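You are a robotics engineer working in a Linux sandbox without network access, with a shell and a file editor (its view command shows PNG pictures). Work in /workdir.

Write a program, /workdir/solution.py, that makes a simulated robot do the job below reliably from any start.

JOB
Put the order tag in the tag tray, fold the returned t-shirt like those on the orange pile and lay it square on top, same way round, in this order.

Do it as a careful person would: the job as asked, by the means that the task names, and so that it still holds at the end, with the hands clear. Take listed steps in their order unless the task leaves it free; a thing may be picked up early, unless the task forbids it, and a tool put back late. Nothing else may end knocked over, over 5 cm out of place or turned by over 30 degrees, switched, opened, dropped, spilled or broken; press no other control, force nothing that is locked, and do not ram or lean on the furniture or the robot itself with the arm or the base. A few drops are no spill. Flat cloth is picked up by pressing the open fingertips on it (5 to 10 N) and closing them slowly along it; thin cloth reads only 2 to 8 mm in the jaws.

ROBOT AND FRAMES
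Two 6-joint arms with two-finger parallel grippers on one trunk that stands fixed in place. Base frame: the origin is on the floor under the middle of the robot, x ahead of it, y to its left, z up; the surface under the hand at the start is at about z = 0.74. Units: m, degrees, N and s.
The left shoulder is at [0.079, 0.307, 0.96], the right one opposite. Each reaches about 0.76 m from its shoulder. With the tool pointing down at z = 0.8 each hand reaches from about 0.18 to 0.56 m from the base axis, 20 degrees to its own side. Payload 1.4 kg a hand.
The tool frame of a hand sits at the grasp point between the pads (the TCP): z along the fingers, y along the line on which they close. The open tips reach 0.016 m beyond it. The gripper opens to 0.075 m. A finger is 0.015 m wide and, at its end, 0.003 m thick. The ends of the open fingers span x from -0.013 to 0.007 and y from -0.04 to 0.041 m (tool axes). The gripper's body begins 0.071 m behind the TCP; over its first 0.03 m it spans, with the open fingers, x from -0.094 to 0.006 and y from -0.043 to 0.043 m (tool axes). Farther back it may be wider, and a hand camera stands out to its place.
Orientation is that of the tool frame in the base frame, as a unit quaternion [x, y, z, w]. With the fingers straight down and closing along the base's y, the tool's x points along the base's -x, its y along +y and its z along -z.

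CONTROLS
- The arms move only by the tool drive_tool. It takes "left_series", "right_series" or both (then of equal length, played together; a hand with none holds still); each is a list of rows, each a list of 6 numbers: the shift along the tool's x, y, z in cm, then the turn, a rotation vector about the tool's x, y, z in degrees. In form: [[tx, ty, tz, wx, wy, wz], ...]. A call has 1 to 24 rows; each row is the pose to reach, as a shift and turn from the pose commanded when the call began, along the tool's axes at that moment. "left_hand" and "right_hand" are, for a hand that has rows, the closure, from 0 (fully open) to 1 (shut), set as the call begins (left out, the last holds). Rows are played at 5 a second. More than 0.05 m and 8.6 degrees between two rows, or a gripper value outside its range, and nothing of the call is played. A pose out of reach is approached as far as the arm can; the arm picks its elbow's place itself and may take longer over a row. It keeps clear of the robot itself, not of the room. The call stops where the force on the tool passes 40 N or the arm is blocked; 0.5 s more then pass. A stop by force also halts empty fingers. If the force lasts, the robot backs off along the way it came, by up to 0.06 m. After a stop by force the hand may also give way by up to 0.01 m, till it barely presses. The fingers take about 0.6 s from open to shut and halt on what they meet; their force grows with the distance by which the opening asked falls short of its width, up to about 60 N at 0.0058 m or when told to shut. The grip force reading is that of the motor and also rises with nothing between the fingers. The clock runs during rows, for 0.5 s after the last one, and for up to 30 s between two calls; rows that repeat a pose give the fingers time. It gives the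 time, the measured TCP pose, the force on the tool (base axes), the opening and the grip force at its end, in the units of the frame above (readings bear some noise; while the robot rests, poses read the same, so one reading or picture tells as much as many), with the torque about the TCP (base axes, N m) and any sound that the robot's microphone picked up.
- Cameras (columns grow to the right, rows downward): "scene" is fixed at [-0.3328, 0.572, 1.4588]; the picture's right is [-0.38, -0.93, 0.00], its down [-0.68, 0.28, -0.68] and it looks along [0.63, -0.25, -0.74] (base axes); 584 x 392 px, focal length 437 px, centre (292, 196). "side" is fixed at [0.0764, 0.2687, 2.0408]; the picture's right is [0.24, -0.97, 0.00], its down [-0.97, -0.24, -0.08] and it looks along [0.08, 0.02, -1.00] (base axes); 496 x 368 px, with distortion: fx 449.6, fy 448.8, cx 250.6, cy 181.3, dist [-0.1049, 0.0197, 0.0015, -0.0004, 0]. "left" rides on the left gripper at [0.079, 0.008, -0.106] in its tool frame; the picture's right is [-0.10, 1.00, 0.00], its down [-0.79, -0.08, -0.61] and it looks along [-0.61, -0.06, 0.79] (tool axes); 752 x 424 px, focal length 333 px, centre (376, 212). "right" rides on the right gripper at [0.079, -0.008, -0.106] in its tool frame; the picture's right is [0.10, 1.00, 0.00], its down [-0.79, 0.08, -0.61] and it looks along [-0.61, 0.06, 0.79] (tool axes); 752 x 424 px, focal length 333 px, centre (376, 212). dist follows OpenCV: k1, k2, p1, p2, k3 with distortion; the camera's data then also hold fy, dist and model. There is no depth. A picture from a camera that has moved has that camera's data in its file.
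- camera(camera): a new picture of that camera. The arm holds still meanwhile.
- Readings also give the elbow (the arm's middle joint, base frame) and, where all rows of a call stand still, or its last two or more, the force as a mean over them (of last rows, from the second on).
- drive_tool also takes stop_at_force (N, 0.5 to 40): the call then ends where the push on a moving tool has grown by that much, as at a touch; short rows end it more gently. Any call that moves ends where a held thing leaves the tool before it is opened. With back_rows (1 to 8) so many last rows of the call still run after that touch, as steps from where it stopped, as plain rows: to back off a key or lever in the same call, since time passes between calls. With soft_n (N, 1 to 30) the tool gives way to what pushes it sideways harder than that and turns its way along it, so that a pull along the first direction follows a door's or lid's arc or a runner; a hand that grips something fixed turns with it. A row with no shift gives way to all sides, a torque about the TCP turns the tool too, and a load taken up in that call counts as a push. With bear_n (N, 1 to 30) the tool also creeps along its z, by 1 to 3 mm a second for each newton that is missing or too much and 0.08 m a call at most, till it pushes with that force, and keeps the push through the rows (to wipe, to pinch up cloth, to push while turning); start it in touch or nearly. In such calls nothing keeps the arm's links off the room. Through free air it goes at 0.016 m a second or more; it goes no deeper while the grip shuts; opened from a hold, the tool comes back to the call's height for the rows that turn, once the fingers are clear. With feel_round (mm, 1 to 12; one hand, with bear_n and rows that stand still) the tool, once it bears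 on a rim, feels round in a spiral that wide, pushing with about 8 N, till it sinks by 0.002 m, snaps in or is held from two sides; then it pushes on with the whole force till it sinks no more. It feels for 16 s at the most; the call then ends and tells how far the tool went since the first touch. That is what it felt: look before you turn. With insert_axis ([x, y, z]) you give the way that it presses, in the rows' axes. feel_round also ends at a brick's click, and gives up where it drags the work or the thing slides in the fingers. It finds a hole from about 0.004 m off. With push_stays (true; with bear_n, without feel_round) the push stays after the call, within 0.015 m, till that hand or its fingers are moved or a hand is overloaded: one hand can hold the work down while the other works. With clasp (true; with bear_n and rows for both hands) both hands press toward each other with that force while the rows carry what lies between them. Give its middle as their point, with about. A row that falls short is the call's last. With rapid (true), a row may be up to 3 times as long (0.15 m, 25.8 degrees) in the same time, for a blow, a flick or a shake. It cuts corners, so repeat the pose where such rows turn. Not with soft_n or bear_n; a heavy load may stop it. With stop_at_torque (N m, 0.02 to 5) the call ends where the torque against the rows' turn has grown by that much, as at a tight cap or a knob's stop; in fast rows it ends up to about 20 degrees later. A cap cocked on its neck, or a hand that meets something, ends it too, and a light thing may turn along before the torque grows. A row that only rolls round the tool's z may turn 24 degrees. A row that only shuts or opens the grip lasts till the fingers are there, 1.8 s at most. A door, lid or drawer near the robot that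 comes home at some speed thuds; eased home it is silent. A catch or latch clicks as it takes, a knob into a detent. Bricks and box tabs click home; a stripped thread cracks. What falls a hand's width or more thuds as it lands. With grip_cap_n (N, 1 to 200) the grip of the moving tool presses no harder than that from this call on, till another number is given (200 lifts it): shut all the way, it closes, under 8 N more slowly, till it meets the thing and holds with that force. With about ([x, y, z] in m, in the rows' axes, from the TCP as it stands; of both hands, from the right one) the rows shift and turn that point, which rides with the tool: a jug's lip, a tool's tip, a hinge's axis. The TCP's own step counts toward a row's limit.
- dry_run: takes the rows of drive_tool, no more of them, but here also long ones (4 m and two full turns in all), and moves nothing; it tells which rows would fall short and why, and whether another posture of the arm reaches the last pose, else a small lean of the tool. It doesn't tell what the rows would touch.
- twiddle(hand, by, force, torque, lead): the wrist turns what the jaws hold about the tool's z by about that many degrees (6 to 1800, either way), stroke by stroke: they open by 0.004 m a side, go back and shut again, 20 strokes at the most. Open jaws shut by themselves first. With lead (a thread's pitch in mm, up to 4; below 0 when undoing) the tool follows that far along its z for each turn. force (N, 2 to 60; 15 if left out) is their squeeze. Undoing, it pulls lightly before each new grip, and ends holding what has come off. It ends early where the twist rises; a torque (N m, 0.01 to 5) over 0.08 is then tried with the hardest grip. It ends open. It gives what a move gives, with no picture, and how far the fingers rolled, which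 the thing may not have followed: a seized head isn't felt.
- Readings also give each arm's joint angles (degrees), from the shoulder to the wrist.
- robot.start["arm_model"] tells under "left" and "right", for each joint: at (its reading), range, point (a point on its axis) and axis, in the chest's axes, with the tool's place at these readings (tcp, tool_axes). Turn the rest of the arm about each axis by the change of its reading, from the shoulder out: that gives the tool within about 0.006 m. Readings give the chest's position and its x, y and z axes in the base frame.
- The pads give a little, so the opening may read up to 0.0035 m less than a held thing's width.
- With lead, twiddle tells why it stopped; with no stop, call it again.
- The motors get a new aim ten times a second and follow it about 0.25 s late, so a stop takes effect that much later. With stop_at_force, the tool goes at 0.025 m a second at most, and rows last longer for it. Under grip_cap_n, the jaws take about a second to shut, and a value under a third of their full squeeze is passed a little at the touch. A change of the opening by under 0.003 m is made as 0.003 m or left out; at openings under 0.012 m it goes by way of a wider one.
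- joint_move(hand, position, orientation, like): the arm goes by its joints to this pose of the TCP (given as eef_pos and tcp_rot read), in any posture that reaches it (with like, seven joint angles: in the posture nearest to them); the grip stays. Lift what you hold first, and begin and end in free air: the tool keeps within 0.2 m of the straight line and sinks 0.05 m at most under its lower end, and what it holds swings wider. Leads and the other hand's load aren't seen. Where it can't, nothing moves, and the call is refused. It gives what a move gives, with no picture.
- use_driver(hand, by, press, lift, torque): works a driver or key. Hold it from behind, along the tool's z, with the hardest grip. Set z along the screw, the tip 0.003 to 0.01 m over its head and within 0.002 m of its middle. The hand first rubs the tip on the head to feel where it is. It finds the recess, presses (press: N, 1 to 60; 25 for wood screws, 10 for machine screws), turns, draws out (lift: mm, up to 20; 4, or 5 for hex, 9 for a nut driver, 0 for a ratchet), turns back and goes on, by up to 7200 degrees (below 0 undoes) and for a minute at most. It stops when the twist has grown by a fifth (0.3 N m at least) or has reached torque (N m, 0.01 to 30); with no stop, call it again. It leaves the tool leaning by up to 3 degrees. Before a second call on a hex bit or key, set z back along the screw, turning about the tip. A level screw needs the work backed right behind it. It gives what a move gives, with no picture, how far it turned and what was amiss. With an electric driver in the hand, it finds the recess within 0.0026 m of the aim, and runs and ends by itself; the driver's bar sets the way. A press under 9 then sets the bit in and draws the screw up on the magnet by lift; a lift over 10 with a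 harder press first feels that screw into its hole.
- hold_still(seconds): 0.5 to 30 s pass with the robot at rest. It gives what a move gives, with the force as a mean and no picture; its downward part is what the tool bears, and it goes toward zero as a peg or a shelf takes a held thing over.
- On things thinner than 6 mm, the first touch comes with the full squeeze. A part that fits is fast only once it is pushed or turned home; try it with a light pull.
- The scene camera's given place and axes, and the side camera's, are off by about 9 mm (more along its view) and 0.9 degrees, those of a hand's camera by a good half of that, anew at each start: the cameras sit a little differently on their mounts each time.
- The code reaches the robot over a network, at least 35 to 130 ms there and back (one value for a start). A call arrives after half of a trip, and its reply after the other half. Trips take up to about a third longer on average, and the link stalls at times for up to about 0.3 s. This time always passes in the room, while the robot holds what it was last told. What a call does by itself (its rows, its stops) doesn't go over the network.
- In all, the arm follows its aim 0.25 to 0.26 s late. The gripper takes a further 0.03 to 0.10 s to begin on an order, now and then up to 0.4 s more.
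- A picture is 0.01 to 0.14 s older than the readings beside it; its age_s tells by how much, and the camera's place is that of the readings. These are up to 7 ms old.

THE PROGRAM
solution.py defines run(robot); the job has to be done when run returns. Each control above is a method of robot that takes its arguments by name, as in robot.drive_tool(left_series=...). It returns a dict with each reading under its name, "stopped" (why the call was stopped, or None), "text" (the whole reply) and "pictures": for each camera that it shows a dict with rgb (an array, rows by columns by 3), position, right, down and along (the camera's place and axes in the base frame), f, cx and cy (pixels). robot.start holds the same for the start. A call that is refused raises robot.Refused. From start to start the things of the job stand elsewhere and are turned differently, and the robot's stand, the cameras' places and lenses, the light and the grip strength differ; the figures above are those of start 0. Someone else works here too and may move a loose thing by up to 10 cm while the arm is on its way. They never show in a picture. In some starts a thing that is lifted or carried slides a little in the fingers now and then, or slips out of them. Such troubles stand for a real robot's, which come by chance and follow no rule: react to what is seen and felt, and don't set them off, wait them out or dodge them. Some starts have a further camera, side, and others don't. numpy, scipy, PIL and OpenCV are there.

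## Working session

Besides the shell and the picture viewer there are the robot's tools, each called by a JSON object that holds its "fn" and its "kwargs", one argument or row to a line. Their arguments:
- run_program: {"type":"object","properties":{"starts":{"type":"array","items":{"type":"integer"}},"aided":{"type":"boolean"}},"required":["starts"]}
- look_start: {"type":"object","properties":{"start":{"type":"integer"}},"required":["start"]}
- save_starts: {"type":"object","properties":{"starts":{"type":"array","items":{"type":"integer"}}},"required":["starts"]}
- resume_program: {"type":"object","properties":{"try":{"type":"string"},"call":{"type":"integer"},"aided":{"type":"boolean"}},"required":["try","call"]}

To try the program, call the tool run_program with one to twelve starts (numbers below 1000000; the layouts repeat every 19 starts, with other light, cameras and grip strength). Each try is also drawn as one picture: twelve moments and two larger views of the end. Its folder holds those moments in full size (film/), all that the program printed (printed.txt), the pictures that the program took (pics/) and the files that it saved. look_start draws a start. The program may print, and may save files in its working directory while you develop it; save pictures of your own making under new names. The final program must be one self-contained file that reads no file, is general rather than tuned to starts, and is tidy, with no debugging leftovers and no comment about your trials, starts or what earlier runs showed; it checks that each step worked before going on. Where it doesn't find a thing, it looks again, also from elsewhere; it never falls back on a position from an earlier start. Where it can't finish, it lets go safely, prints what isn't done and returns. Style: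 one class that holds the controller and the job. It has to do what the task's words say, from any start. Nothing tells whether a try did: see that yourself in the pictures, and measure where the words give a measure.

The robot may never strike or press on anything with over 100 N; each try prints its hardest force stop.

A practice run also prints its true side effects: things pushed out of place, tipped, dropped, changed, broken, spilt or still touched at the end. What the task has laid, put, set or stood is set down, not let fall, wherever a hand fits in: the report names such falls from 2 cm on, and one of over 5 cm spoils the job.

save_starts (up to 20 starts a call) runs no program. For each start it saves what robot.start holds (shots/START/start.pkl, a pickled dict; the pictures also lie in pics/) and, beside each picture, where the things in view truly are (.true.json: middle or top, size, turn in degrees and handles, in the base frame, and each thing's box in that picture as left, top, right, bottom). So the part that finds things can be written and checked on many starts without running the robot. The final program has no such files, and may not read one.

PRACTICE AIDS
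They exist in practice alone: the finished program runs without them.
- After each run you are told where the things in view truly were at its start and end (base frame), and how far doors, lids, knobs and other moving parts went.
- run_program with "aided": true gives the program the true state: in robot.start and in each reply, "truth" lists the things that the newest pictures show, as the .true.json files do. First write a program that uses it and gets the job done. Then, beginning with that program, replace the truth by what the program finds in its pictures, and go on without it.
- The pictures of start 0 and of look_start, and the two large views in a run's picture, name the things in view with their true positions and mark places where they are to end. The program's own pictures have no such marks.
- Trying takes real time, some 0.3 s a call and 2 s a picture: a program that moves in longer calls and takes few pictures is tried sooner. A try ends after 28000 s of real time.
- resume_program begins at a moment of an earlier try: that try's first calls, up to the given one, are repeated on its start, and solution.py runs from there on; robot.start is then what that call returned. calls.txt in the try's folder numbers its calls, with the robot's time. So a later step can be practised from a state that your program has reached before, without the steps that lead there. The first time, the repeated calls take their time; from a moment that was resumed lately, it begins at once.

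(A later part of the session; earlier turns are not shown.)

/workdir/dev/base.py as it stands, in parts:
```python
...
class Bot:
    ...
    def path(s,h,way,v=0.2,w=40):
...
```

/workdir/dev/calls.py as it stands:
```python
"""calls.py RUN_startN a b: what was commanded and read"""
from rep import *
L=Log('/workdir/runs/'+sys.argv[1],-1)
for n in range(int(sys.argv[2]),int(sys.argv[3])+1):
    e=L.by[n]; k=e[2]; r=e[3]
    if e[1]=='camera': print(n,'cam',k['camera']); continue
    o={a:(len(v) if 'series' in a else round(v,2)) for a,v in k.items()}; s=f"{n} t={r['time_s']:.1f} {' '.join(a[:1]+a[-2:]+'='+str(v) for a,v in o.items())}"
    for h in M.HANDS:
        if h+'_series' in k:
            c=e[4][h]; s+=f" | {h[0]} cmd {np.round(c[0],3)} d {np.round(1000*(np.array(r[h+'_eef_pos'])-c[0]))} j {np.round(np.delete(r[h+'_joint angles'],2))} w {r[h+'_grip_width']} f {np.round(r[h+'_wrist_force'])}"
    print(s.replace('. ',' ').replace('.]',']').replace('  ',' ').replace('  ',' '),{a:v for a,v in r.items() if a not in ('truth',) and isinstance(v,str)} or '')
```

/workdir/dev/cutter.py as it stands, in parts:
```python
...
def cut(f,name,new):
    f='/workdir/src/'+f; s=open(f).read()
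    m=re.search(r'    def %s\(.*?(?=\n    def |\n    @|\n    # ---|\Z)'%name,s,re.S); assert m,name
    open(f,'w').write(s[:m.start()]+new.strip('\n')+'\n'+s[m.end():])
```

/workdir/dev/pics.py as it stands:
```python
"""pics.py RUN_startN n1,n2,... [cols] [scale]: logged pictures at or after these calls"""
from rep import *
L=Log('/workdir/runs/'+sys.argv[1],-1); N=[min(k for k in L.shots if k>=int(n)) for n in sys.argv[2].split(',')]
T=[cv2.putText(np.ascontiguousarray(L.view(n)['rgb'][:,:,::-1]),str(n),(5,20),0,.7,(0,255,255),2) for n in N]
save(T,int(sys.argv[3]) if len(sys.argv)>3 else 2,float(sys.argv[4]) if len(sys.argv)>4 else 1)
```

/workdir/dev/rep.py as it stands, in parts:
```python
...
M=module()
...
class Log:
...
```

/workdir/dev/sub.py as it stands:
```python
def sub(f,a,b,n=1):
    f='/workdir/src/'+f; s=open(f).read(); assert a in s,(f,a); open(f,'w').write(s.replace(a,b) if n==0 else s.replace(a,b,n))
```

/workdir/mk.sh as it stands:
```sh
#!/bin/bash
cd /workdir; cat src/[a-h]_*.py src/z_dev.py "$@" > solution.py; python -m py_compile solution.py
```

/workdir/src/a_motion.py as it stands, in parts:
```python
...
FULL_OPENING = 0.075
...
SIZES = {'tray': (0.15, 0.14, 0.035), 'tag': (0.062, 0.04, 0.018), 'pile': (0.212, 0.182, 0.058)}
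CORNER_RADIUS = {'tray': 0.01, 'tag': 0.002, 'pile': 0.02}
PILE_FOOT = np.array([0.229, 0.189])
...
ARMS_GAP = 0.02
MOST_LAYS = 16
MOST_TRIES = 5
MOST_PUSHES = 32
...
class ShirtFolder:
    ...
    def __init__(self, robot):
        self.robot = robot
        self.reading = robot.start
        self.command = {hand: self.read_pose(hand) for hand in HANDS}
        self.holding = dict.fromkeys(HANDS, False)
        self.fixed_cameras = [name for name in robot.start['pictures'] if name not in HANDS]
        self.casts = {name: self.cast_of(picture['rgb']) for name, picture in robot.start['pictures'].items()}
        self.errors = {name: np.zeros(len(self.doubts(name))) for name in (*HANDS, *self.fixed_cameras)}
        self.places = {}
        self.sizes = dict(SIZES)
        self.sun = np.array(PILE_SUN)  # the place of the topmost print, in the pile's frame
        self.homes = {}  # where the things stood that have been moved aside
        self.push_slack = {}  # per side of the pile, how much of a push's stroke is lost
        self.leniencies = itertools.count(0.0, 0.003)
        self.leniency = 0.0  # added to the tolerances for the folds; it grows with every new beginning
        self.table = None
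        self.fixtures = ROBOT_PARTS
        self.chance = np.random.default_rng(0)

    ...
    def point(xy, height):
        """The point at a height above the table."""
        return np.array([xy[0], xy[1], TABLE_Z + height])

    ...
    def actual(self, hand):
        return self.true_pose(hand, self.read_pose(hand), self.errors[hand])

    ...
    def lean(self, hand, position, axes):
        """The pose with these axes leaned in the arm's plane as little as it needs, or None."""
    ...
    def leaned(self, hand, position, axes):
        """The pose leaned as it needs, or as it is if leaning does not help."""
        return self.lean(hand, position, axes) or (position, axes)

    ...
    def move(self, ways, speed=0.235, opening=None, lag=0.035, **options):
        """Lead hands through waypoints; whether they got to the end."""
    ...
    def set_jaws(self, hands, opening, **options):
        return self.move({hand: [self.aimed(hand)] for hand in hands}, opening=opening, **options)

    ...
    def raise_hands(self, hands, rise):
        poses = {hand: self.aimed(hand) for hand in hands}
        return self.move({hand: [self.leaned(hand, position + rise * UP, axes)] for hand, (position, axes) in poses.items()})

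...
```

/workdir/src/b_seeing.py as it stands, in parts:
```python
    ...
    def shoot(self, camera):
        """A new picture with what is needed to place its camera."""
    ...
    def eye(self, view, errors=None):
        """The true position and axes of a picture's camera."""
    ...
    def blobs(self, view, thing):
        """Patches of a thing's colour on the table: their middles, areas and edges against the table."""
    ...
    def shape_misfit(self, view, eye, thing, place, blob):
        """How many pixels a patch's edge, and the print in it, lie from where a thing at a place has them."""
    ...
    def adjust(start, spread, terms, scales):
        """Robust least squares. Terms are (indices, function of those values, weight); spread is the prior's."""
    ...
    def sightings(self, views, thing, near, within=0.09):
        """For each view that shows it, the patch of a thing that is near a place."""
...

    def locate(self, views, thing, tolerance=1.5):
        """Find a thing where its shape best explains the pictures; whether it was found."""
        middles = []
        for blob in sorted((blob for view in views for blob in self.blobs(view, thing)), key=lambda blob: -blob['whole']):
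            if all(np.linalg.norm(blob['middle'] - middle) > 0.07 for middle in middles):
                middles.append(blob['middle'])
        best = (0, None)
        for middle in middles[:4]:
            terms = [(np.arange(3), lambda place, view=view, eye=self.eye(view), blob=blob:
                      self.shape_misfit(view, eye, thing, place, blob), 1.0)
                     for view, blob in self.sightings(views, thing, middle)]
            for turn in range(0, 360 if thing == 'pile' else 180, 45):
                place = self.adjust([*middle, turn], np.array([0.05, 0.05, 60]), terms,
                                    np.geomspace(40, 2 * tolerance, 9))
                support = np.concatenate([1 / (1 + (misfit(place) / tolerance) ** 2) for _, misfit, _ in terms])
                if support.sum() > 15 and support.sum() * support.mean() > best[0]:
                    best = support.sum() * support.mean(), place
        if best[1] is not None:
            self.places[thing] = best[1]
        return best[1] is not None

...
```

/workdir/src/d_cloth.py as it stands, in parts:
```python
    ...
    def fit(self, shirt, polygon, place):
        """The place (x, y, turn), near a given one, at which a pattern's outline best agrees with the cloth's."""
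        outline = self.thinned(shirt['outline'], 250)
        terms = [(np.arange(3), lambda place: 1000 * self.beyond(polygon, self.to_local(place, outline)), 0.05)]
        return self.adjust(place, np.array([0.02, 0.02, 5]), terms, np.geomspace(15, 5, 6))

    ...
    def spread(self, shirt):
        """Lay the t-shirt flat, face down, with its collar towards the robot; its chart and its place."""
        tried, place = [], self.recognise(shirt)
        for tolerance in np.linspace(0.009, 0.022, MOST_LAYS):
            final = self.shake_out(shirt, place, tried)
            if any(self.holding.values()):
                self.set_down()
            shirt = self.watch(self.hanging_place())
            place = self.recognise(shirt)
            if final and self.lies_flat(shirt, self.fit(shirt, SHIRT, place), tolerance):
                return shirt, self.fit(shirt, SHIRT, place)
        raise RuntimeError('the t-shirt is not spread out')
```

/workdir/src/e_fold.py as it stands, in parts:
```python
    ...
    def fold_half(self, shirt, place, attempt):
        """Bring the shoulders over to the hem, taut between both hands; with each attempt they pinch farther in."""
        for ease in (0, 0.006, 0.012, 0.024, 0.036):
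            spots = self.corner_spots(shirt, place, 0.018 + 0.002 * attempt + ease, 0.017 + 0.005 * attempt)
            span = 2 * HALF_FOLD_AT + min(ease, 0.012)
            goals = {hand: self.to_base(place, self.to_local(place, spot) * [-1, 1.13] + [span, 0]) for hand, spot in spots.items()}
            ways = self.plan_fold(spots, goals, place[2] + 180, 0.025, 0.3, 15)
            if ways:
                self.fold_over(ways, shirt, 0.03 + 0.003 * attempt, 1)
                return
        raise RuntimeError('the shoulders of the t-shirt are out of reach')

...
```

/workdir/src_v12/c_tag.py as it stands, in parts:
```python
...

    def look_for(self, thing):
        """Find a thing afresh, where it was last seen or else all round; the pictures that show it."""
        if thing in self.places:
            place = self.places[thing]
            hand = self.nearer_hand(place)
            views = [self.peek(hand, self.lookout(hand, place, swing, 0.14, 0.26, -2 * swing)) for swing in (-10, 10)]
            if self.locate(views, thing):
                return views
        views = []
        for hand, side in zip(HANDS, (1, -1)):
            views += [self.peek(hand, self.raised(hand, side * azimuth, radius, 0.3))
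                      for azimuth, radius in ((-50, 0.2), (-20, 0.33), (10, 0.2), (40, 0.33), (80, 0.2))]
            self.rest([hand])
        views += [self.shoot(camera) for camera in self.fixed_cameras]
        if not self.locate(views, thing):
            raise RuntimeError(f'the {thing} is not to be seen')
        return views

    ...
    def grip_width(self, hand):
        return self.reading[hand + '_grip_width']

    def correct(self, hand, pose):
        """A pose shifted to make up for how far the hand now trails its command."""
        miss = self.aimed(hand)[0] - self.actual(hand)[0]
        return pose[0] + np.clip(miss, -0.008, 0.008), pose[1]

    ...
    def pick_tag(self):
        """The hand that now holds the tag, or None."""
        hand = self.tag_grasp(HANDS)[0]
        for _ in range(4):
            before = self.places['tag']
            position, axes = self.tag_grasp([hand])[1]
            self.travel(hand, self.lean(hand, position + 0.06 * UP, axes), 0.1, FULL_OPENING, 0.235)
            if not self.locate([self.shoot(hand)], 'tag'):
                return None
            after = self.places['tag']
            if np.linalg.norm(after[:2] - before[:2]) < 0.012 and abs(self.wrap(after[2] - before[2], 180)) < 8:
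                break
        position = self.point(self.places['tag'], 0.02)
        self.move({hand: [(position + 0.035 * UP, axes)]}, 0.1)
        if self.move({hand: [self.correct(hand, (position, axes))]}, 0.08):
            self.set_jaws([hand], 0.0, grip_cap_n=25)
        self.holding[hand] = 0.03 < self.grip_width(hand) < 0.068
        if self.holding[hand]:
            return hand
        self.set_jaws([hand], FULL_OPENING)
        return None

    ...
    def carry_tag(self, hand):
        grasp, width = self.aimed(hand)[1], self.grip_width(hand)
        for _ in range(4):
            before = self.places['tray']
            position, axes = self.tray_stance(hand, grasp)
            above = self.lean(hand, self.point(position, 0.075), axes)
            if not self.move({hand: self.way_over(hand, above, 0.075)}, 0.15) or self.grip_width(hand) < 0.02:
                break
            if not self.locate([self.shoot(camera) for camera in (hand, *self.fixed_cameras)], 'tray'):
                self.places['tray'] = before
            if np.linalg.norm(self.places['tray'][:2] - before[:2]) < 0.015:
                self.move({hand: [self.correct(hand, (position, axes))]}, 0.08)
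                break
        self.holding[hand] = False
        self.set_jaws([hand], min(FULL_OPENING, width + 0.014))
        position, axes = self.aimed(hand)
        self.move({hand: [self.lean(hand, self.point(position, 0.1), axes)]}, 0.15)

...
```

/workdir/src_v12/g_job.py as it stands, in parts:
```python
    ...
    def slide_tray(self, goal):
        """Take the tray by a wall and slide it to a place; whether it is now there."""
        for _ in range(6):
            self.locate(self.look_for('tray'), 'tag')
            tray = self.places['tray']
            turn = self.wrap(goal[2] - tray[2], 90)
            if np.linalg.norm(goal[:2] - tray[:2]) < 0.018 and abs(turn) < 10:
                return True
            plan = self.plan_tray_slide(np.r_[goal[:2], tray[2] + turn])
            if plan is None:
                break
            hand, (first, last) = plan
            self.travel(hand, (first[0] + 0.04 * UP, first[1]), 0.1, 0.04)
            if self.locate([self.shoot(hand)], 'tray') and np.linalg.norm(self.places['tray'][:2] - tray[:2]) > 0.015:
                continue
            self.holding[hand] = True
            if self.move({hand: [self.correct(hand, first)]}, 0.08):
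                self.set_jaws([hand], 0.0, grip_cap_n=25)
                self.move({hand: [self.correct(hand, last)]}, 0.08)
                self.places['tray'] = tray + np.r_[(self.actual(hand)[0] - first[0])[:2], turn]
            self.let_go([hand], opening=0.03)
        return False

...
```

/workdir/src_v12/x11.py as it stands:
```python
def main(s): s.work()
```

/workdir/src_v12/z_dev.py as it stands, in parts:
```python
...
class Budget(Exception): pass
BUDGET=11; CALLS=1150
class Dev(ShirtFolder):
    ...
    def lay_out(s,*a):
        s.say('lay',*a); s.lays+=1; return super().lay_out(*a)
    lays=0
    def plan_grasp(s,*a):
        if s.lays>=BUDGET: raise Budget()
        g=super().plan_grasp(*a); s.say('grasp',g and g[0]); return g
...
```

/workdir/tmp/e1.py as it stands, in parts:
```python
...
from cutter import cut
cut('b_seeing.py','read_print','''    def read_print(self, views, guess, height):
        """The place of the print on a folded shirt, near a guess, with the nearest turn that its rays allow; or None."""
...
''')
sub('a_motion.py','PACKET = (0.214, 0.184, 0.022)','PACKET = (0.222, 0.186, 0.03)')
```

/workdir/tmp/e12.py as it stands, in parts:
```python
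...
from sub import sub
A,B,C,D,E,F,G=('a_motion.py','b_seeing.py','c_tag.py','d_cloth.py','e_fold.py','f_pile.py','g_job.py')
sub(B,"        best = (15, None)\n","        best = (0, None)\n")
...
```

View /workdir/tmp/m.png

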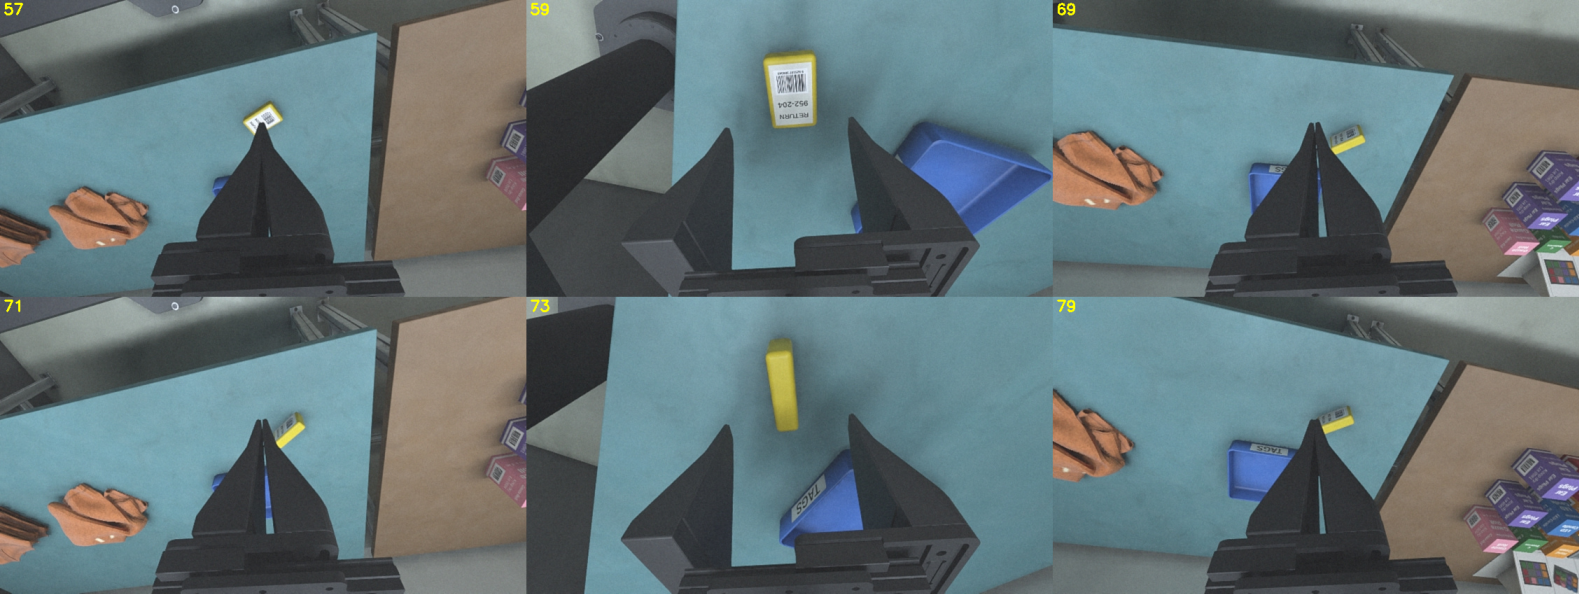

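```bash
cd /workdir/dev && python calls.py 041_start80 612 622 | cut -c1-260; python calls.py 041_start81 597 607 | cut -c1-260;  python calls.py 041_start81 648 656 | cut -c1-260; python calls.py 041_start89 424 433 | cut -c1-260; python pics.py 041_start80 615,616,640,641,690,691 3 0.7
```

```text
612 cam side
613 t=927.4 rid=1 res=13 rnd=0.6 | r cmd [ 0.28 -0.08 0.81] d [ 3 -1 5] j [ 34 8 142 5 60 -50] w 0.03 f [-0 1 1] 
614 t=930.5 rid=1 les=13 lnd=0.6 | l cmd [0.274 0.06 0.796] d [2 1 3] j [ 42 14 137 4 70 -33] w 0.03 f [-0 -0 1] 
615 cam left
616 cam right
617 t=931.8 les=2 res=2 | l cmd [0.274 0.063 0.76 ] d [2 2 2] j [ 41 21 140 -5 70 -34] w 0.03 f [-0 0 1] | r cmd [ 0.279 -0.087 0.774] d [ 2 -1 4] j [ 33 16 145 -6 59 -51] w 0.03 f [-0 1 1] 
618 t=932.6 les=1 res=1 | l cmd [0.272 0.061 0.749] d [3 2 3] j [ 42 24 140 -8 70 -33] w 0.03 f [1 1 1] | r cmd [ 0.276 -0.086 0.761] d [ 3 -1 5] j [ 34 19 146 -10 59 -51] w 0.03 f [-2 -4 10] 
619 t=933.8 b_n=6 les=3 res=3 | l cmd [0.272 0.061 0.749] d [ 4 -1 1] j [ 42 24 140 -9 70 -33] w 0.03 f [-2 4 7] | r cmd [ 0.276 -0.086 0.761] d [ 3 -0 5] j [ 34 19 146 -10 59 -51] w 0.03 f [-1 -4 7] 
620 t=939.4 b_n=6 g_n=60 les=1 lnd=1.0 res=1 rnd=1.0 | l cmd [0.272 0.059 0.745] d [ 5 -1 4] j [ 42 25 140 -11 70 -33] w 0.0006 f [-1 2 9] | r cmd [ 0.276 -0.085 0.76 ] d [5 2 6] j [ 34 19 146 -11 58 -51] w 0.0033 f [ 0 -2 8] 
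621 t=940.3 les=2 | l cmd [0.274 0.063 0.771] d [2 3 2] j [ 41 18 140 -3 70 -34] w 0.0006 f [-1 -1 -1] 
622 t=941.3 les=1 lnd=0.49 | l cmd [0.274 0.063 0.771] d [3 2 4] j [ 41 18 139 -2 69 -34] w 0.0375 f [ 0 -1 -1] 
597 cam side
598 t=898.0 rid=1 res=13 rnd=0.6 | r cmd [ 0.31 -0.118 0.801] d [ 1 -0 1] j [ 26 14 136 16 57 -73] w 0.03 f [-0 -0 2] 
599 t=901.1 rid=1 les=13 lnd=0.6 | l cmd [0.273 0.006 0.81 ] d [ 0 3 -2] j [ 49 18 128 8 72 -28] w 0.03 f [-1 0 0] 
600 cam left
601 cam right
602 t=902.4 les=2 res=2 | l cmd [0.272 0.007 0.774] d [1 3 0] j [ 49 24 130 0 72 -28] w 0.03 f [-1 0 1] | r cmd [ 0.31 -0.117 0.766] d [ 2 -1 2] j [ 26 21 138 7 57 -73] w 0.03 f [-1 -1 2] 
603 t=903.2 les=1 res=1 | l cmd [0.271 0.005 0.765] d [1 2 1] j [ 49 26 130 -2 72 -28] w 0.03 f [-1 3 5] | r cmd [ 0.308 -0.117 0.755] d [2 0 4] j [ 26 23 138 4 57 -72] w 0.03 f [-1 -4 10] 
604 t=904.3 b_n=6 les=3 res=3 | l cmd [0.271 0.005 0.765] d [1 2 0] j [ 49 26 130 -2 72 -28] w 0.03 f [-2 3 7] | r cmd [ 0.308 -0.117 0.755] d [ 2 -0 4] j [ 26 23 138 4 57 -73] w 0.03 f [-0 -3 7] 
605 t=909.9 b_n=6 g_n=60 les=1 lnd=1.0 res=1 rnd=1.0 | l cmd [0.271 0.003 0.762] d [4 2 3] j [ 49 26 130 -3 73 -28] w 0.0 f [1 2 8] | r cmd [ 0.308 -0.116 0.754] d [7 2 5] j [ 26 23 138 3 57 -72] w 0.0032 f [-0 -2 7] 
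606 t=910.9 les=2 | l cmd [0.272 0.008 0.785] d [0 3 1] j [ 49 22 130 3 72 -28] w 0.0 f [-0 0 -2] 
607 t=911.9 les=1 lnd=0.49 | l cmd [0.272 0.008 0.785] d [-0 2 2] j [ 49 22 130 3 73 -28] w 0.0381 f [-0 -0 -0] 
648 t=974.1 rid=1 res=13 rnd=0.52 | r cmd [ 0.314 -0.106 0.802] d [-1 0 3] j [ 28 15 134 16 57 -72] w 0.0359 f [ 0 -1 1] 
649 t=977.3 rid=1 les=13 lnd=0.52 | l cmd [ 0.27 -0.006 0.811] d [ 1 -1 5] j [ 48 17 132 -2 67 -27] w 0.0359 f [-0 -1 0] 
650 cam left
651 cam right
652 t=978.5 les=2 res=2 | l cmd [ 0.269 -0  0.775] d [0 0 3] j [ 48 23 135 -11 67 -28] w 0.0359 f [-1 0 1] | r cmd [ 0.313 -0.111 0.766] d [-1 -0 2] j [ 27 22 137 7 57 -73] w 0.0359 f [1 0 2] 
653 t=979.4 les=1 res=1 | l cmd [ 0.269 -0.001 0.763] d [ 1 -0 4] j [ 48 26 136 -14 67 -28] w 0.0359 f [-4 3 9] | r cmd [ 0.313 -0.11 0.755] d [-2 1 5] j [ 27 24 137 6 56 -73] w 0.0359 f [-3 -4 11] 
654 t=980.6 b_n=6 les=3 res=3 | l cmd [ 0.269 -0.001 0.763] d [ 1 -0 4] j [ 48 26 136 -14 67 -28] w 0.0359 f [-1 1 9] | r cmd [ 0.313 -0.11 0.755] d [-1 0 5] j [ 26 24 136 6 56 -73] w 0.0359 f [-3 -3 8] 
655 t=983.1 b_n=6 g_n=60 les=1 lnd=1.0 res=1 rnd=1.0 | l cmd [ 0.269 -0.002 0.761] d [ 6 -3 6] j [ 48 26 135 -15 67 -28] w 0.0019 f [-1 4 9] | r cmd [ 0.313 -0.11 0.754] d [4 3 6] j [ 26 24 136 5 56 -74] w 0.003 f [-0 -3 7] 
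656 t=987.7 les=20 res=20 | l cmd [0.664 0.085 0.787] d [-3 3 4] j [ 9 72 52 20 33 -88] w 0.0019 f [-5 0 0] | r cmd [ 0.678 -0.051 0.783] d [-1 -1 2] j [ 14 73 53 9 41 -90] w 0.0027 f [-3 -1 1] 
424 t=650.8 rid=1 res=13 rnd=0.6 | r cmd [ 0.271 -0.056 0.802] d [-1 -3 1] j [ 43 16 131 16 68 -51] w 0.03 f [-1 -0 1] 
425 t=654.0 rid=1 les=13 lnd=0.6 | l cmd [0.275 0.076 0.806] d [ 0 0 -2] j [ 40 8 147 -6 70 -30] w 0.03 f [-1 0 1] 
426 cam left
427 cam right
428 t=655.3 les=2 res=2 | l cmd [0.275 0.077 0.77 ] d [-0 -1 -0] j [ 39 16 149 -17 70 -30] w 0.03 f [0 0 1] | r cmd [ 0.27 -0.062 0.766] d [-1 -1 2] j [ 43 23 132 11 68 -52] w 0.03 f [ 0 -0 1] 
429 t=656.2 les=1 res=1 | l cmd [0.276 0.078 0.762] d [ 0 -2 1] j [ 39 18 149 -20 70 -31] w 0.0298 f [-2 2 7] | r cmd [ 0.271 -0.061 0.756] d [-2 -1 2] j [ 43 25 132 9 68 -51] w 0.0296 f [-2 -4 14] 
430 t=657.4 b_n=6 les=3 res=3 | l cmd [0.276 0.078 0.762] d [ 1 -3 1] j [ 39 18 149 -20 70 -31] w 0.0298 f [-1 1 6] | r cmd [ 0.271 -0.061 0.756] d [-2 -2 3] j [ 43 25 132 9 68 -51] w 0.0298 f [-1 -1 8] 
431 t=663.2 b_n=6 g_n=60 les=1 lnd=1.0 res=1 rnd=1.0 | l cmd [0.277 0.075 0.757] d [ 1 -2 5] j [ 39 19 149 -20 70 -31] w 0.0022 f [-1 3 8] | r cmd [ 0.271 -0.06 0.755] d [ 2 -0 4] j [ 43 25 132 8 68 -52] w 0.0 f [-0 -1 9] 
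432 t=664.2 res=2 | r cmd [ 0.27 -0.062 0.777] d [ 0 -2 2] j [ 43 20 132 13 68 -52] w 0.0 f [-0 0 -1] 
433 t=665.4 res=1 rnd=0.49 | r cmd [ 0.27 -0.062 0.777] d [ 0 -2 2] j [ 43 20 132 13 68 -52] w 0.038 f [ 0 -1 -2] 
```

View /workdir/tmp/m.png

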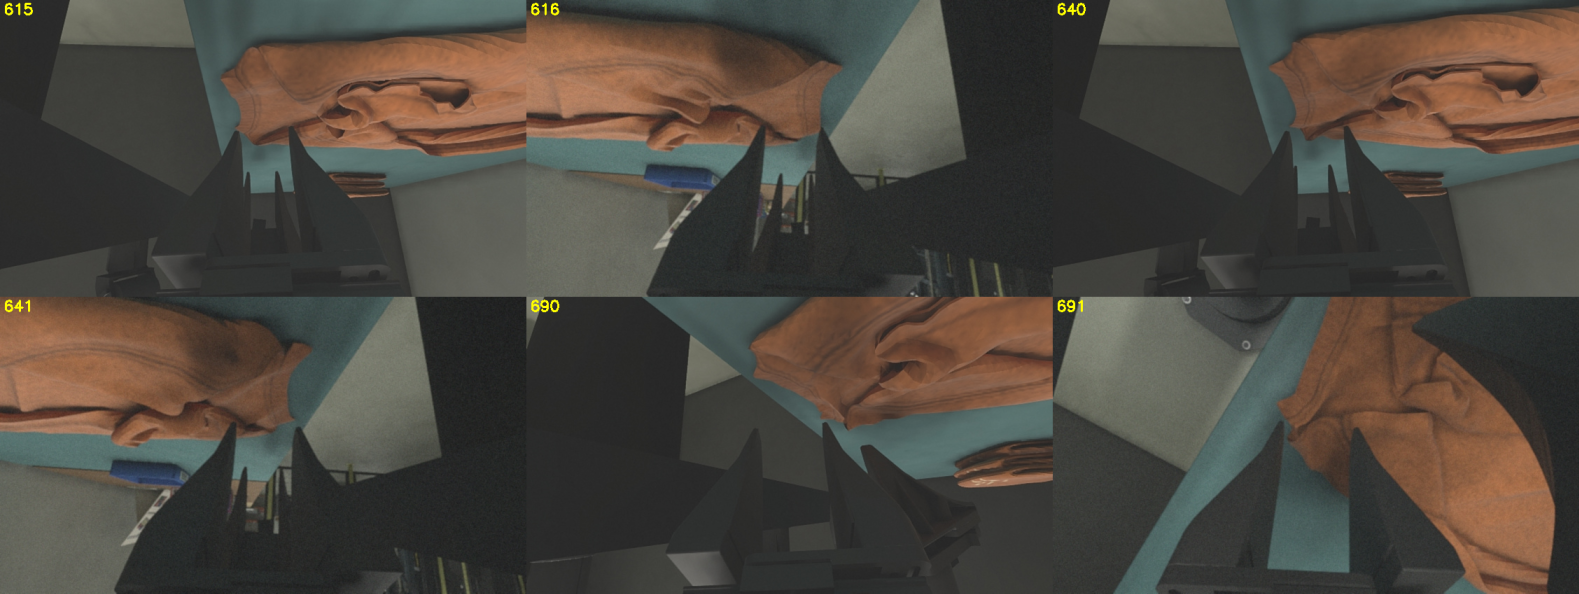

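```bash
cd /workdir/dev && python - <<'E'
from sub import sub
from cutter import cut
sub('e_fold.py','0.017 + 0.005 * attempt','0.019 + 0.006 * attempt')
sub('a_motion.py','''CORNER_RADIUS =''','''TAG_ON_EDGE = (0.062, 0.018, 0.04)
CORNER_RADIUS =''')
cut('b_seeing.py','locate','''
    def locate(self, views, thing, tolerance=1.5):
        """Find a thing where its shape best explains the pictures; how well it does, or 0 if it is not found."""
        middles = []
        for blob in sorted((blob for view in views for blob in self.blobs(view, thing)), key=lambda blob: -blob['whole']):
            if all(np.linalg.norm(blob['middle'] - middle) > 0.07 for middle in middles):
                middles.append(blob['middle'])
        best = 0
        for middle in middles[:4]:
            terms = [(np.arange(3), lambda place, view=view, eye=self.eye(view), blob=blob:
                      self.shape_misfit(view, eye, thing, place, blob), 1.0)
                     for view, blob in self.sightings(views, thing, middle)]
            for turn in range(0, 360 if thing == 'pile' else 180, 45):
                place = self.adjust([*middle, turn], np.array([0.05, 0.05, 60]), terms,
                                    np.geomspace(40, 2 * tolerance, 9))
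                support = np.concatenate([1 / (1 + (misfit(place) / tolerance) ** 2) for _, misfit, _ in terms])
                if support.sum() > 15 and support.sum() * support.mean() > best:
                    best, self.places[thing] = support.sum() * support.mean(), place
        return best
''')
E
cd .. && ./mk.sh src/x11.py && cat > tmp/t92.py <<'E'
import sys,re; sys.path.insert(0,'/workdir/dev')
from rep import *
for d in sorted(glob.glob('/workdir/runs/041_start*')):
    L=Log(d,0); b=L.b; n0=L.states[0][0]; n1=L.states[1][0] if d[-2:]!='85' else 100
    S=[n for n in L.shots if n0<n<=n1]; V={n:L.view(n) for n in S}
    G=[[S[2],S[3]],[S[4]],[S[-2],S[-1]]]+([[69,71],[73],[79,81],[83]] if d[-2:]=='85' else [])
    for g in G:
        o=[]
        for size in (M.SIZES['tag'],M.TAG_ON_EDGE):
            b.sizes['tag']=size; s=b.locate([V[n] for n in g if n in V],'tag'); t=[t for t in V[g[0]]['truth'] if 'order tag' in t['name']]
            o+=[round(s),np.round(1000*(b.places['tag'][:2]-t[0]['centre'][:2])) if t else None]
        print(d[-2:],g,o,t and t[0]['centre'][2])
E
cd dev && OMP_NUM_THREADS=1 python ../tmp/t92.py
```

```text
76 [55, 57] [59, array([-5.,  2.]), 8, array([-9., -8.])] 0.749
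76 [59] [27, array([-4.,  2.]), 0, array([-4.,  2.])] 0.749
76 [75, 77] [34, array([ 1., 14.]), 11, array([ 6., -3.])] 0.753
77 [55, 57] [39, array([-10.,   2.]), 18, array([-13.,   0.])] 0.749
77 [59] [34, array([-11.,   1.]), 7, array([-11.,   8.])] 0.749
77 [75, 77] [28, array([-10.,   1.]), 14, array([-13.,  -0.])] 0.753
78 [59, 61] [48, array([-2.,  8.]), 7, array([-2.,  8.])] 0.749
78 [63] [28, array([-6.,  7.]), 0, array([-6.,  7.])] 0.749
78 [79, 81] [51, array([8., 7.]), 24, array([-9., -3.])] 0.753
79 [55, 57] [31, array([-2., -7.]), 15, array([-5., -4.])] 0.749
79 [59] [32, array([-7., -6.]), 0, array([-7., -6.])] 0.749
79 [71, 73] [23, array([-2., -4.]), 8, array([ 3., -3.])] 0.753
80 [55, 57] [46, array([0., 6.]), 12, array([-5., 10.])] 0.749
80 [59] [31, array([-2.,  7.]), 0, array([-2.,  7.])] 0.749
80 [75, 77] [35, array([14.,  1.]), 19, array([-7., 12.])] 0.753
81 [55, 57] [23, array([-4.,  1.]), 9, array([-9., -9.])] 0.749
81 [60] [31, array([-2., 11.]), 5, array([-7., 24.])] 0.749
81 [76, 78] [33, array([3., 7.]), 9, array([-12.,  -0.])] 0.753
82 [51, 53] [45, array([-0.,  1.]), 12, array([-5., -2.])] 0.749
82 [55] [34, array([3., 2.]), 10, array([-5.,  3.])] 0.749
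82 [85, 87] [19, array([-1.,  0.]), 21, array([1., 1.])] 0.753
83 [55, 57] [69, array([-5.,  1.]), 35, array([-5.,  4.])] 0.749
83 [59] [35, array([-4., -1.]), 17, array([-3.,  4.])] 0.749
83 [75, 77] [41, array([0., 7.]), 22, array([-3., -1.])] 0.753
85 [55, 57] [30, array([-2.,  5.]), 16, array([-5.,  4.])] 0.749
85 [59] [27, array([-2.,  7.]), 0, array([-2.,  7.])] 0.749
85 [97, 99] [7, array([-3., -5.]), 35, array([-3.,  7.])] 0.76
85 [69, 71] [35, array([6., 1.]), 64, array([-1.,  5.])] 0.76
85 [73] [14, array([ -4., -12.]), 26, array([-2.,  7.])] 0.76
85 [79, 81] [25, array([3., 6.]), 39, array([-0.,  4.])] 0.76
85 [83] [14, array([ -4., -12.]), 21, array([-3.,  7.])] 0.76
89 [55, 57] [40, array([-3.,  8.]), 9, array([ 4., -2.])] 0.749
89 [59] [35, array([-4.,  7.]), 0, array([-4.,  7.])] 0.749
89 [75, 77] [21, array([11., 11.]), 12, array([-17.,   8.])] 0.753
91 [55, 57] [35, array([-7.,  2.]), 12, array([-28.,  -7.])] 0.749
91 [59] [35, array([-14.,   1.]), 0, array([-14.,   1.])] 0.749
91 [100, 101] [17, array([-12.,  19.]), 13, array([-6., -5.])] 0.753
94 [55, 57] [40, array([ 6., -0.]), 21, array([2., 3.])] 0.749
94 [59] [33, array([4., 2.]), 0, array([4., 2.])] 0.749
94 [75, 77] [21, array([ 10., -16.]), 11, array([-4.,  5.])] 0.753
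```

```bash
cd /workdir/dev && python - <<'E'
from sub import sub
from cutter import cut
sub('c_tag.py','''    def look_for(self, thing):''','''    def relocate(self, views, thing):
        """Find a thing again, the tag also if it has tipped on its edge; whether it was found."""
        fits = []
        for size, likelihood in [(SIZES['tag'], 1.0), (TAG_ON_EDGE, 0.8)] if thing == 'tag' else [(self.sizes[thing], 1.0)]:
            self.sizes[thing] = size
            fits.append((likelihood * self.locate(views, thing), size, dict(self.places)))
        support, self.sizes[thing], self.places = max(fits, key=lambda fit: fit[0])
        return support > 0

    def look_for(self, thing):''')
sub('c_tag.py','''            if self.locate(views, thing):
                return views''','''            if self.relocate(views, thing):
                return views''')
sub('c_tag.py','''        if not self.locate(views, thing):''','''        if not self.relocate(views, thing):''')
sub('c_tag.py','''            if not self.locate([self.shoot(hand)], 'tag'):''','''            if not self.relocate([self.shoot(hand)], 'tag'):''')
sub('c_tag.py','''        if self.move({hand: [self.correct(hand, (position, axes))]}, 0.08):
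            self.set_jaws([hand], 0.0, grip_cap_n=25)
        self.holding[hand] = 0.03 < self.grip_width(hand) < 0.068
        if self.holding[hand]:
            return hand
        self.set_jaws([hand], FULL_OPENING)
        return None''','''        if self.move({hand: [self.correct(hand, (position, axes))]}, 0.08, stop_at_force=10) or self.actual(hand)[0][2] < position[2] + 0.005:
            self.set_jaws([hand], 0.0, grip_cap_n=25)
        self.holding[hand] = 0.75 * self.sizes['tag'][1] < self.grip_width(hand) < 0.068
        if self.holding[hand]:
            return hand
        self.set_jaws([hand], FULL_OPENING)
        self.raise_hands([hand], 0.07)
        return None''')
sub('c_tag.py','''self.grip_width(hand) < 0.02:''','''self.grip_width(hand) < width / 2:''')
sub('c_tag.py','''[self.lean(hand, self.point(position, 0.1), axes)]}, 0.15)''','''[self.leaned(hand, self.point(position, 0.1), axes)]}, 0.15)''')
sub('g_job.py','''self.locate(self.look_for('tray'), 'tag')''','''self.relocate(self.look_for('tray'), 'tag')''')
E
sed -n 55,85p ../src/c_tag.py
```

```text
            options.append((cost, hand, pose))
        if not options:
            raise RuntimeError('the tag is out of reach')
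        return min(options, key=lambda option: option[0])[1:]

    def pick_tag(self):
        """The hand that now holds the tag, or None."""
        hand = self.tag_grasp(HANDS)[0]
        for _ in range(4):
            before = self.places['tag']
            position, axes = self.tag_grasp([hand])[1]
            self.travel(hand, self.lean(hand, position + 0.06 * UP, axes), 0.1, FULL_OPENING, 0.235)
            if not self.relocate([self.shoot(hand)], 'tag'):
                return None
            after = self.places['tag']
            if np.linalg.norm(after[:2] - before[:2]) < 0.012 and abs(self.wrap(after[2] - before[2], 180)) < 8:
                break
        position = self.point(self.places['tag'], 0.02)
        self.move({hand: [(position + 0.035 * UP, axes)]}, 0.1)
        if self.move({hand: [self.correct(hand, (position, axes))]}, 0.08, stop_at_force=10) or self.actual(hand)[0][2] < position[2] + 0.005:
            self.set_jaws([hand], 0.0, grip_cap_n=25)
        self.holding[hand] = 0.75 * self.sizes['tag'][1] < self.grip_width(hand) < 0.068
        if self.holding[hand]:
            return hand
        self.set_jaws([hand], FULL_OPENING)
        self.raise_hands([hand], 0.07)
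        return None

    def tray_stance(self, hand, grasp):
        """A pose that sets the tag down in the tray, leaning as nearly as possible as in the grasp."""
        tray, options = self.places['tray'], []
```

```bash
cd /workdir/dev && python - <<'E'
from sub import sub
sub('c_tag.py','''        if self.move({hand: [self.correct(hand, (position, axes))]}, 0.08, stop_at_force=10) or self.actual(hand)[0][2] < position[2] + 0.005:
''','''        arrived = self.move({hand: [self.correct(hand, (position, axes))]}, 0.08, stop_at_force=10)
        if arrived or self.actual(hand)[0][2] < position[2] + 0.005:
''')
sub('a_motion.py','MOST_LAYS = 16\n','MOST_LAYS = 32\n')
sub('a_motion.py','''        self.leniencies =''','''        self.lays = iter(range(MOST_LAYS))
        self.leniencies =''')
sub('d_cloth.py','''        for tolerance in np.linspace(0.009, 0.022, MOST_LAYS):''','''        for tolerance, _ in zip(np.linspace(0.009, 0.022, MOST_LAYS // 2), self.lays):''')
sub('z_dev.py','s.lays+=1','s.nl+=1',0); sub('z_dev.py','    lays=0','    nl=0'); sub('z_dev.py','s.lays>=BUDGET','s.nl>=BUDGET')
sub('z_dev.py','BUDGET=11; CALLS=1150','BUDGET=16; CALLS=1350')
E
cd .. && ./mk.sh src/x11.py && python dev/lays.py 041; python dev/lays.py 037; cat tmp/t5.py tmp/t8.py | head -60
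```

```text
041 76 L0 [32] [41] None FETCH SD [47] None FETCH SD [49] None FETCH SD [52] None FETCH SD [50] None FETCH SD [53] None FETCH SD [53] None FETCH SD [61] None FETCH SD [63] None FETCH SD [63] None FETCH SD [62] None FETCH SD [65]
041 77 L1 [31] None FETCH [49] any w42 [70] any w41 [69] ssF w40 [72] shT w33 [119] ssF w35 [94] hhT w29 [138] FLAT! STRIP [42] PF SD [41] any w18 [52] any w26 [73] shF w27 [74] ssT w36 [121]
041 78 L2 [32] any w22 [57] any w42 [78] shT w36 [136] hhT wNone SD [62] any w36 [119] ssF w34 [130] hhT w29 [143] FLAT! STRIP [40] PT SD SD
041 79 L3 [33] any w21 [67] hhT w21 [48] None FETCH [52] any w47 [100] shT w31 [124] ssF w47 [111] hhT w30 [144] FLAT! STRIP [41] PF SD [40] any w17 [48] any w26 [70] ssF w34 [73] hhT w29 [129]
041 80 L4 [33] any w28 [67] hhT w33 [129] ssF w43 [133] hhT w29 [139] FLAT! STRIP [44] PF SD [44] any w32 [68] hsF w36 [140] hhF w29 [128] hsF w36 [131] hhT w31 [133] FLAT! STRIP [81] PF [80] PF [79] PF [39] PF SD [41] any w19 [54] any w29 [40]
041 81 L5 [32] any w23 [73] hhF w22 [89] hsF w32 [127] hhT w28 [130] ssF w44 [129] hhT w29 [143] FLAT! STRIP [39] PF SD [40] any w16 SD [46] any w25 [61] any w37 [111] hhT w30 [138] FLAT! STRIP [70] PF [70] PF [36] PF [38] PT SD SD
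041 82 L6 [31] None FETCH [41] None FETCH [45] any w40 [76] shF w38 [127] shF w30 [119] any w49 [92] shF w37 [126] shT w27 [115] shF w27 [115] any w48 [95] shF w35 [133]
041 83 L7 [31] [31] any w40 [96] shF w34 [125] shT w31 [130] hhT w26 [110] ssF w37 [137] hhT w29 [139] FLAT! STRIP [39] PF [40] PT [36] PF SD [39] [56] None FETCH SD [48] None FETCH SD [51] None FETCH SD [51] None FETCH
041 85 L9 SD SD SD SD SD
041 89 L13 [33] any w25 [59] any w40 [75] hsF w37 [131] hhF w29 [124] hsF w36 [133] hhT w32 [131] ssF w44 [138] hhT w30 [144] FLAT! STRIP [72] PF [36] PT SD SD
041 91 L15 [33] any w33 [90] hhT w19 [112] hhF w26 [131] hhT w28 [141] FLAT! STRIP [43] PF SD [43] any w19 [57] any w43 [78] hhT w30 [111] ssT w44 [115] hsF w35 [120] hhT w27 [126] ssF w43 [142]
041 94 L18 [33] any w25 [65] hhT w30 [133] hsF w36 [133] hsT w31 [130] hhT w31 [125] ssF w42 [126] hhT w28 [139] FLAT! STRIP [39] PT SD SD
037 57 L0 [33] [32] None FETCH [38] None FETCH [55] any w47 [63] any w48 [76] hhT w35 [66] hhT w36 [85] hsF w31 [51] any wNone SD [51] any w42 [64] any w44 [66] hhF w27 [54]
037 58 L1 [34] None FETCH SD [35] None FETCH SD [34] None FETCH SD [36] None FETCH SD [35] None FETCH SD [36] None FETCH SD [36] None FETCH SD [35] None FETCH SD [35] None FETCH SD [35] None FETCH SD [35] None FETCH SD [36]
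037 59 L2 [31] any w36 [43] any w40 [71] hhT w35 [104] shF w30 [116] hhT w25 [112] hhT w27 [118] ssF w38 [127] hhT w29 [138] FLAT! STRIP [77] PF [76] PF [77] PF [76] PF [36] PT SD [33] [40] any w28 [65] any w38 [97] shT w33 [133]
037 60 L3 [32] any w43 [77] shF w35 [128] shF w35 [126] shT w28 [119] hhT w28 [123] ssF w44 [119] hhT w29 [142] FLAT! STRIP [39] PT
037 61 L4 [32] any w26 [58] any w35 [76] ssT w39 [76] hsF w34 [130] hsF w36 [128] hhT w29 [114] hhT w27 [122] ssF w38 [113] hhT w29 [132] FLAT! 
037 62 L5 [31] any w22 [83] shF w33 [99] ssT w38 [131] shF w34 [124] hhT w25 [98] hsF w30 [111] ssT w40 [117] shT w24 [93] ssF w38 [96] hsF w33 [119] hsT w34 [130]
037 63 L6 [30] None FETCH [42] None FETCH [37] any w36 [81] hhT w29 [73] hhT w22 [82] shF w31 [85] hhT w29 [93] shF w36 [95] shT w17 [78] any w35 [91] shT w36 [53]
037 64 L7 [31] [31] any w40 [94] shF w34 [123] shT w31 [120] hhT w28 [111] ssF w44 [119] hhT w29 [131] FLAT! STRIP [46] PF SD [46] any w26 [42] any w34 [54] any w48 [83] hhT w34 [100] ssF w36 [113]
037 66 L9 [32] any w22 [87] ssF w26 [88] hhT w23 [95] ssF w37 [86] hhT w25 [120] ssF w41 [109] hhT w30 [139] FLAT! STRIP [37] PT SD [28] [42] any SD [49] any SD [54] any SD [69] hsF
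037 68 L11 [33] any w25 [91] ssF w41 [103] shT w35 [116] hhF w25 [102] hsF w32 [119] hhT w27 [111] hhT w25 [116] ssF w40 [132] hhT w29 [142] FLAT! STRIP [39] PT
037 70 L13 [31] any w30 [71] shF w25 [112] ssF wNone SD [111] hhT w18 [117] hsT w30 [85] hhT w44 [105] ssF w43 [120] hhT w29 [136] FLAT! STRIP [42] PT
037 75 L18 [31] any w19 [67] hhF w26 [111] hhT w29 [141] FLAT! STRIP [82] PF [81] PF [81] PF [81] PF [82] PF SD [82] ssF w18 [92] any w18 [98] hhT w29 [134] ssF w40 [130] hhT w29 [136] FLAT! STRIP [38] PT
import sys,time; sys.path.insert(0,'/workdir/dev')
from rep import *
LY=pickle.load(open('/workdir/tmp/layouts.pkl','rb'))
PILE={0:(0.654,0.029,21),1:(0.177,-0.623,-12),2:(0.542,-0.374,22),3:(0.542,-0.622,-25),4:(0.552,-0.478,-18),5:(0.497,-0.552,-16),6:(0.092,-0.699,-58),7:(0.661,0.065,77),8:(0.457,-0.297,-30),9:(0.526,-0.443,24),10:(0.549,-0.314,27),11:(0.512,-0.617,-28),12:(0.559,-0.476,-29),13:(0.595,-0.529,0),14:(0.431,-0.463,24),15:(0.409,-0.625,-25),16:(0.461,-0.491,21),17:(0.509,-0.346,-21),18:(0.58,-0.548,26)}
b=Log('/workdir/runs/022_start14',-1).b
def setup(n):
    l=LY[n]; lo,hi=np.array(l['lo']),np.array(l['hi']); yaw=l['yaw']
    hi[0]=lo[0]+0.69; lo[1]=hi[1]-1.305
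    b.table=np.r_[b.to_base((0,0,yaw),(lo+hi)/2),yaw,hi-lo]; t=l['tr']['tag tray']
    b.places={'tray':np.r_[t['centre'][:2],t['yaw']],'pile':np.array(PILE[n],float)}
    b.fixtures=[*M.ROBOT_PARTS,b.wall()]
    return l
import sys; sys.path.insert(0,'/workdir/tmp')
from t5 import *
def synth(poly):
    grid=b.grid((-0.1,-0.9),(1.0,0.8),M.CELL); px=np.round((poly-grid[0,0])/M.CELL).astype(np.int32)[:,::-1]
    mask=cv2.fillPoly(np.zeros(grid.shape[:2],'u1'),[np.ascontiguousarray(px)],1)>0; o=max(b.outlines(mask),key=len)
    return dict(grid=grid,mask=mask,points=grid[mask],outline=grid[o[:,1],o[:,0]],middle=grid[mask].mean(0),area=mask.sum()*M.CELL**2,height=.005,print=np.zeros((0,2)))
tl=lambda p:round(np.degrees(np.arccos(-p[1][2,2])))
if __name__=='__main__':
  for n in map(int,sys.argv[1:]):
    setup(n); t=time.time(); b.places['tray']=b.parking_place('tray',b.plan_final_lay(['pile'])[1]); end=b.plan_final_lay()[1]; p=np.r_[b.to_base(end,(0.012,0)),end[2]+180]; sh=synth(b.to_base(p,M.SHIRT)); out=[]
    b.fold_over=lambda ways,*a:out.append(''.join(f"{h[0]}{tl(w[0])}" for h,w in ways.items())) or True
    for side in (1,-1): k=len(out); b.fold_flaps(sh,b.flaps(sh,p,side,M.FOLD_AT),p[2]-90*side,True); len(out)>k or out.append('NONE')
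    st=synth(b.to_base(p,M.STRIP)); b.fold_half(st,p) or out.append('NOHALF')
    pk=np.r_[b.to_base(p,(0.085,0)),end[2],.22,.183]; ps=synth(b.to_base(pk,np.array([(1,1),(1,-1),(-1,-1),(-1,1)])*[.11,.0915]))
    legs=[]
    def drag(h,way): legs.append(h[0]+str(max(map(tl,way)))); 
    ps0=b.plan_slide
    def plan(g):
        r=M.ShirtFolder.plan_slide(b,g)
        if r: b.places['pile']=g.copy(); legs.append(np.round(g[:2],2).tolist())
        return r
    b.plan_slide=plan; b.drag_pile=drag; b.track_pile=lambda *a:None; home=b.places['pile'].copy()
    ok=b.slide_pile(np.r_[b.to_base(pk,(-.26,0)),pk[2]],[pk,b.box_of('tray')]); w=b.plan_carry(ps,pk); cnt=[]
    def push(move):
        place=b.places['pile']; contact,normal=b.to_base(place,move[:2]),place[2]+move[2]
        stroke,back=b.to_base((0,0,place[2]),move[3:5]),-0.03*b.direction(normal)
        for hand in sorted(M.HANDS,key=lambda h:-b.push_margin(h,place,move)):
            poses=b.push_poses([contact+back,contact,contact+1.1*stroke],normal,lambda p,q,r:b.reaches(hand,*p) and b.reaches(hand,*q) and b.reaches(hand,*r,['tray']))
            if poses and b.lean(hand,poses[0][0]+0.09*M.UP,poses[0][1]):
                b.places['pile']=np.r_[b.to_base(place,move[5:7]),place[2]+move[7]]; cnt.append(hand[0]+str(round(100*np.linalg.norm(stroke)))); return True
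        cnt.append('x'); return False
    b.push_pile=push; hm=b.push_home(home)
    print(n,'end',end,'clr %.3f room %.3f'%(b.clearance(sh['outline']).min(),-b.outside(b.table,sh['outline']).max()),out,'slide',ok,legs,'carry',w and [tl(x[-1]) for x in w.values()],'home',hm,''.join(cnt),b.places['pile']-home,round(time.time()-t),flush=True)
```

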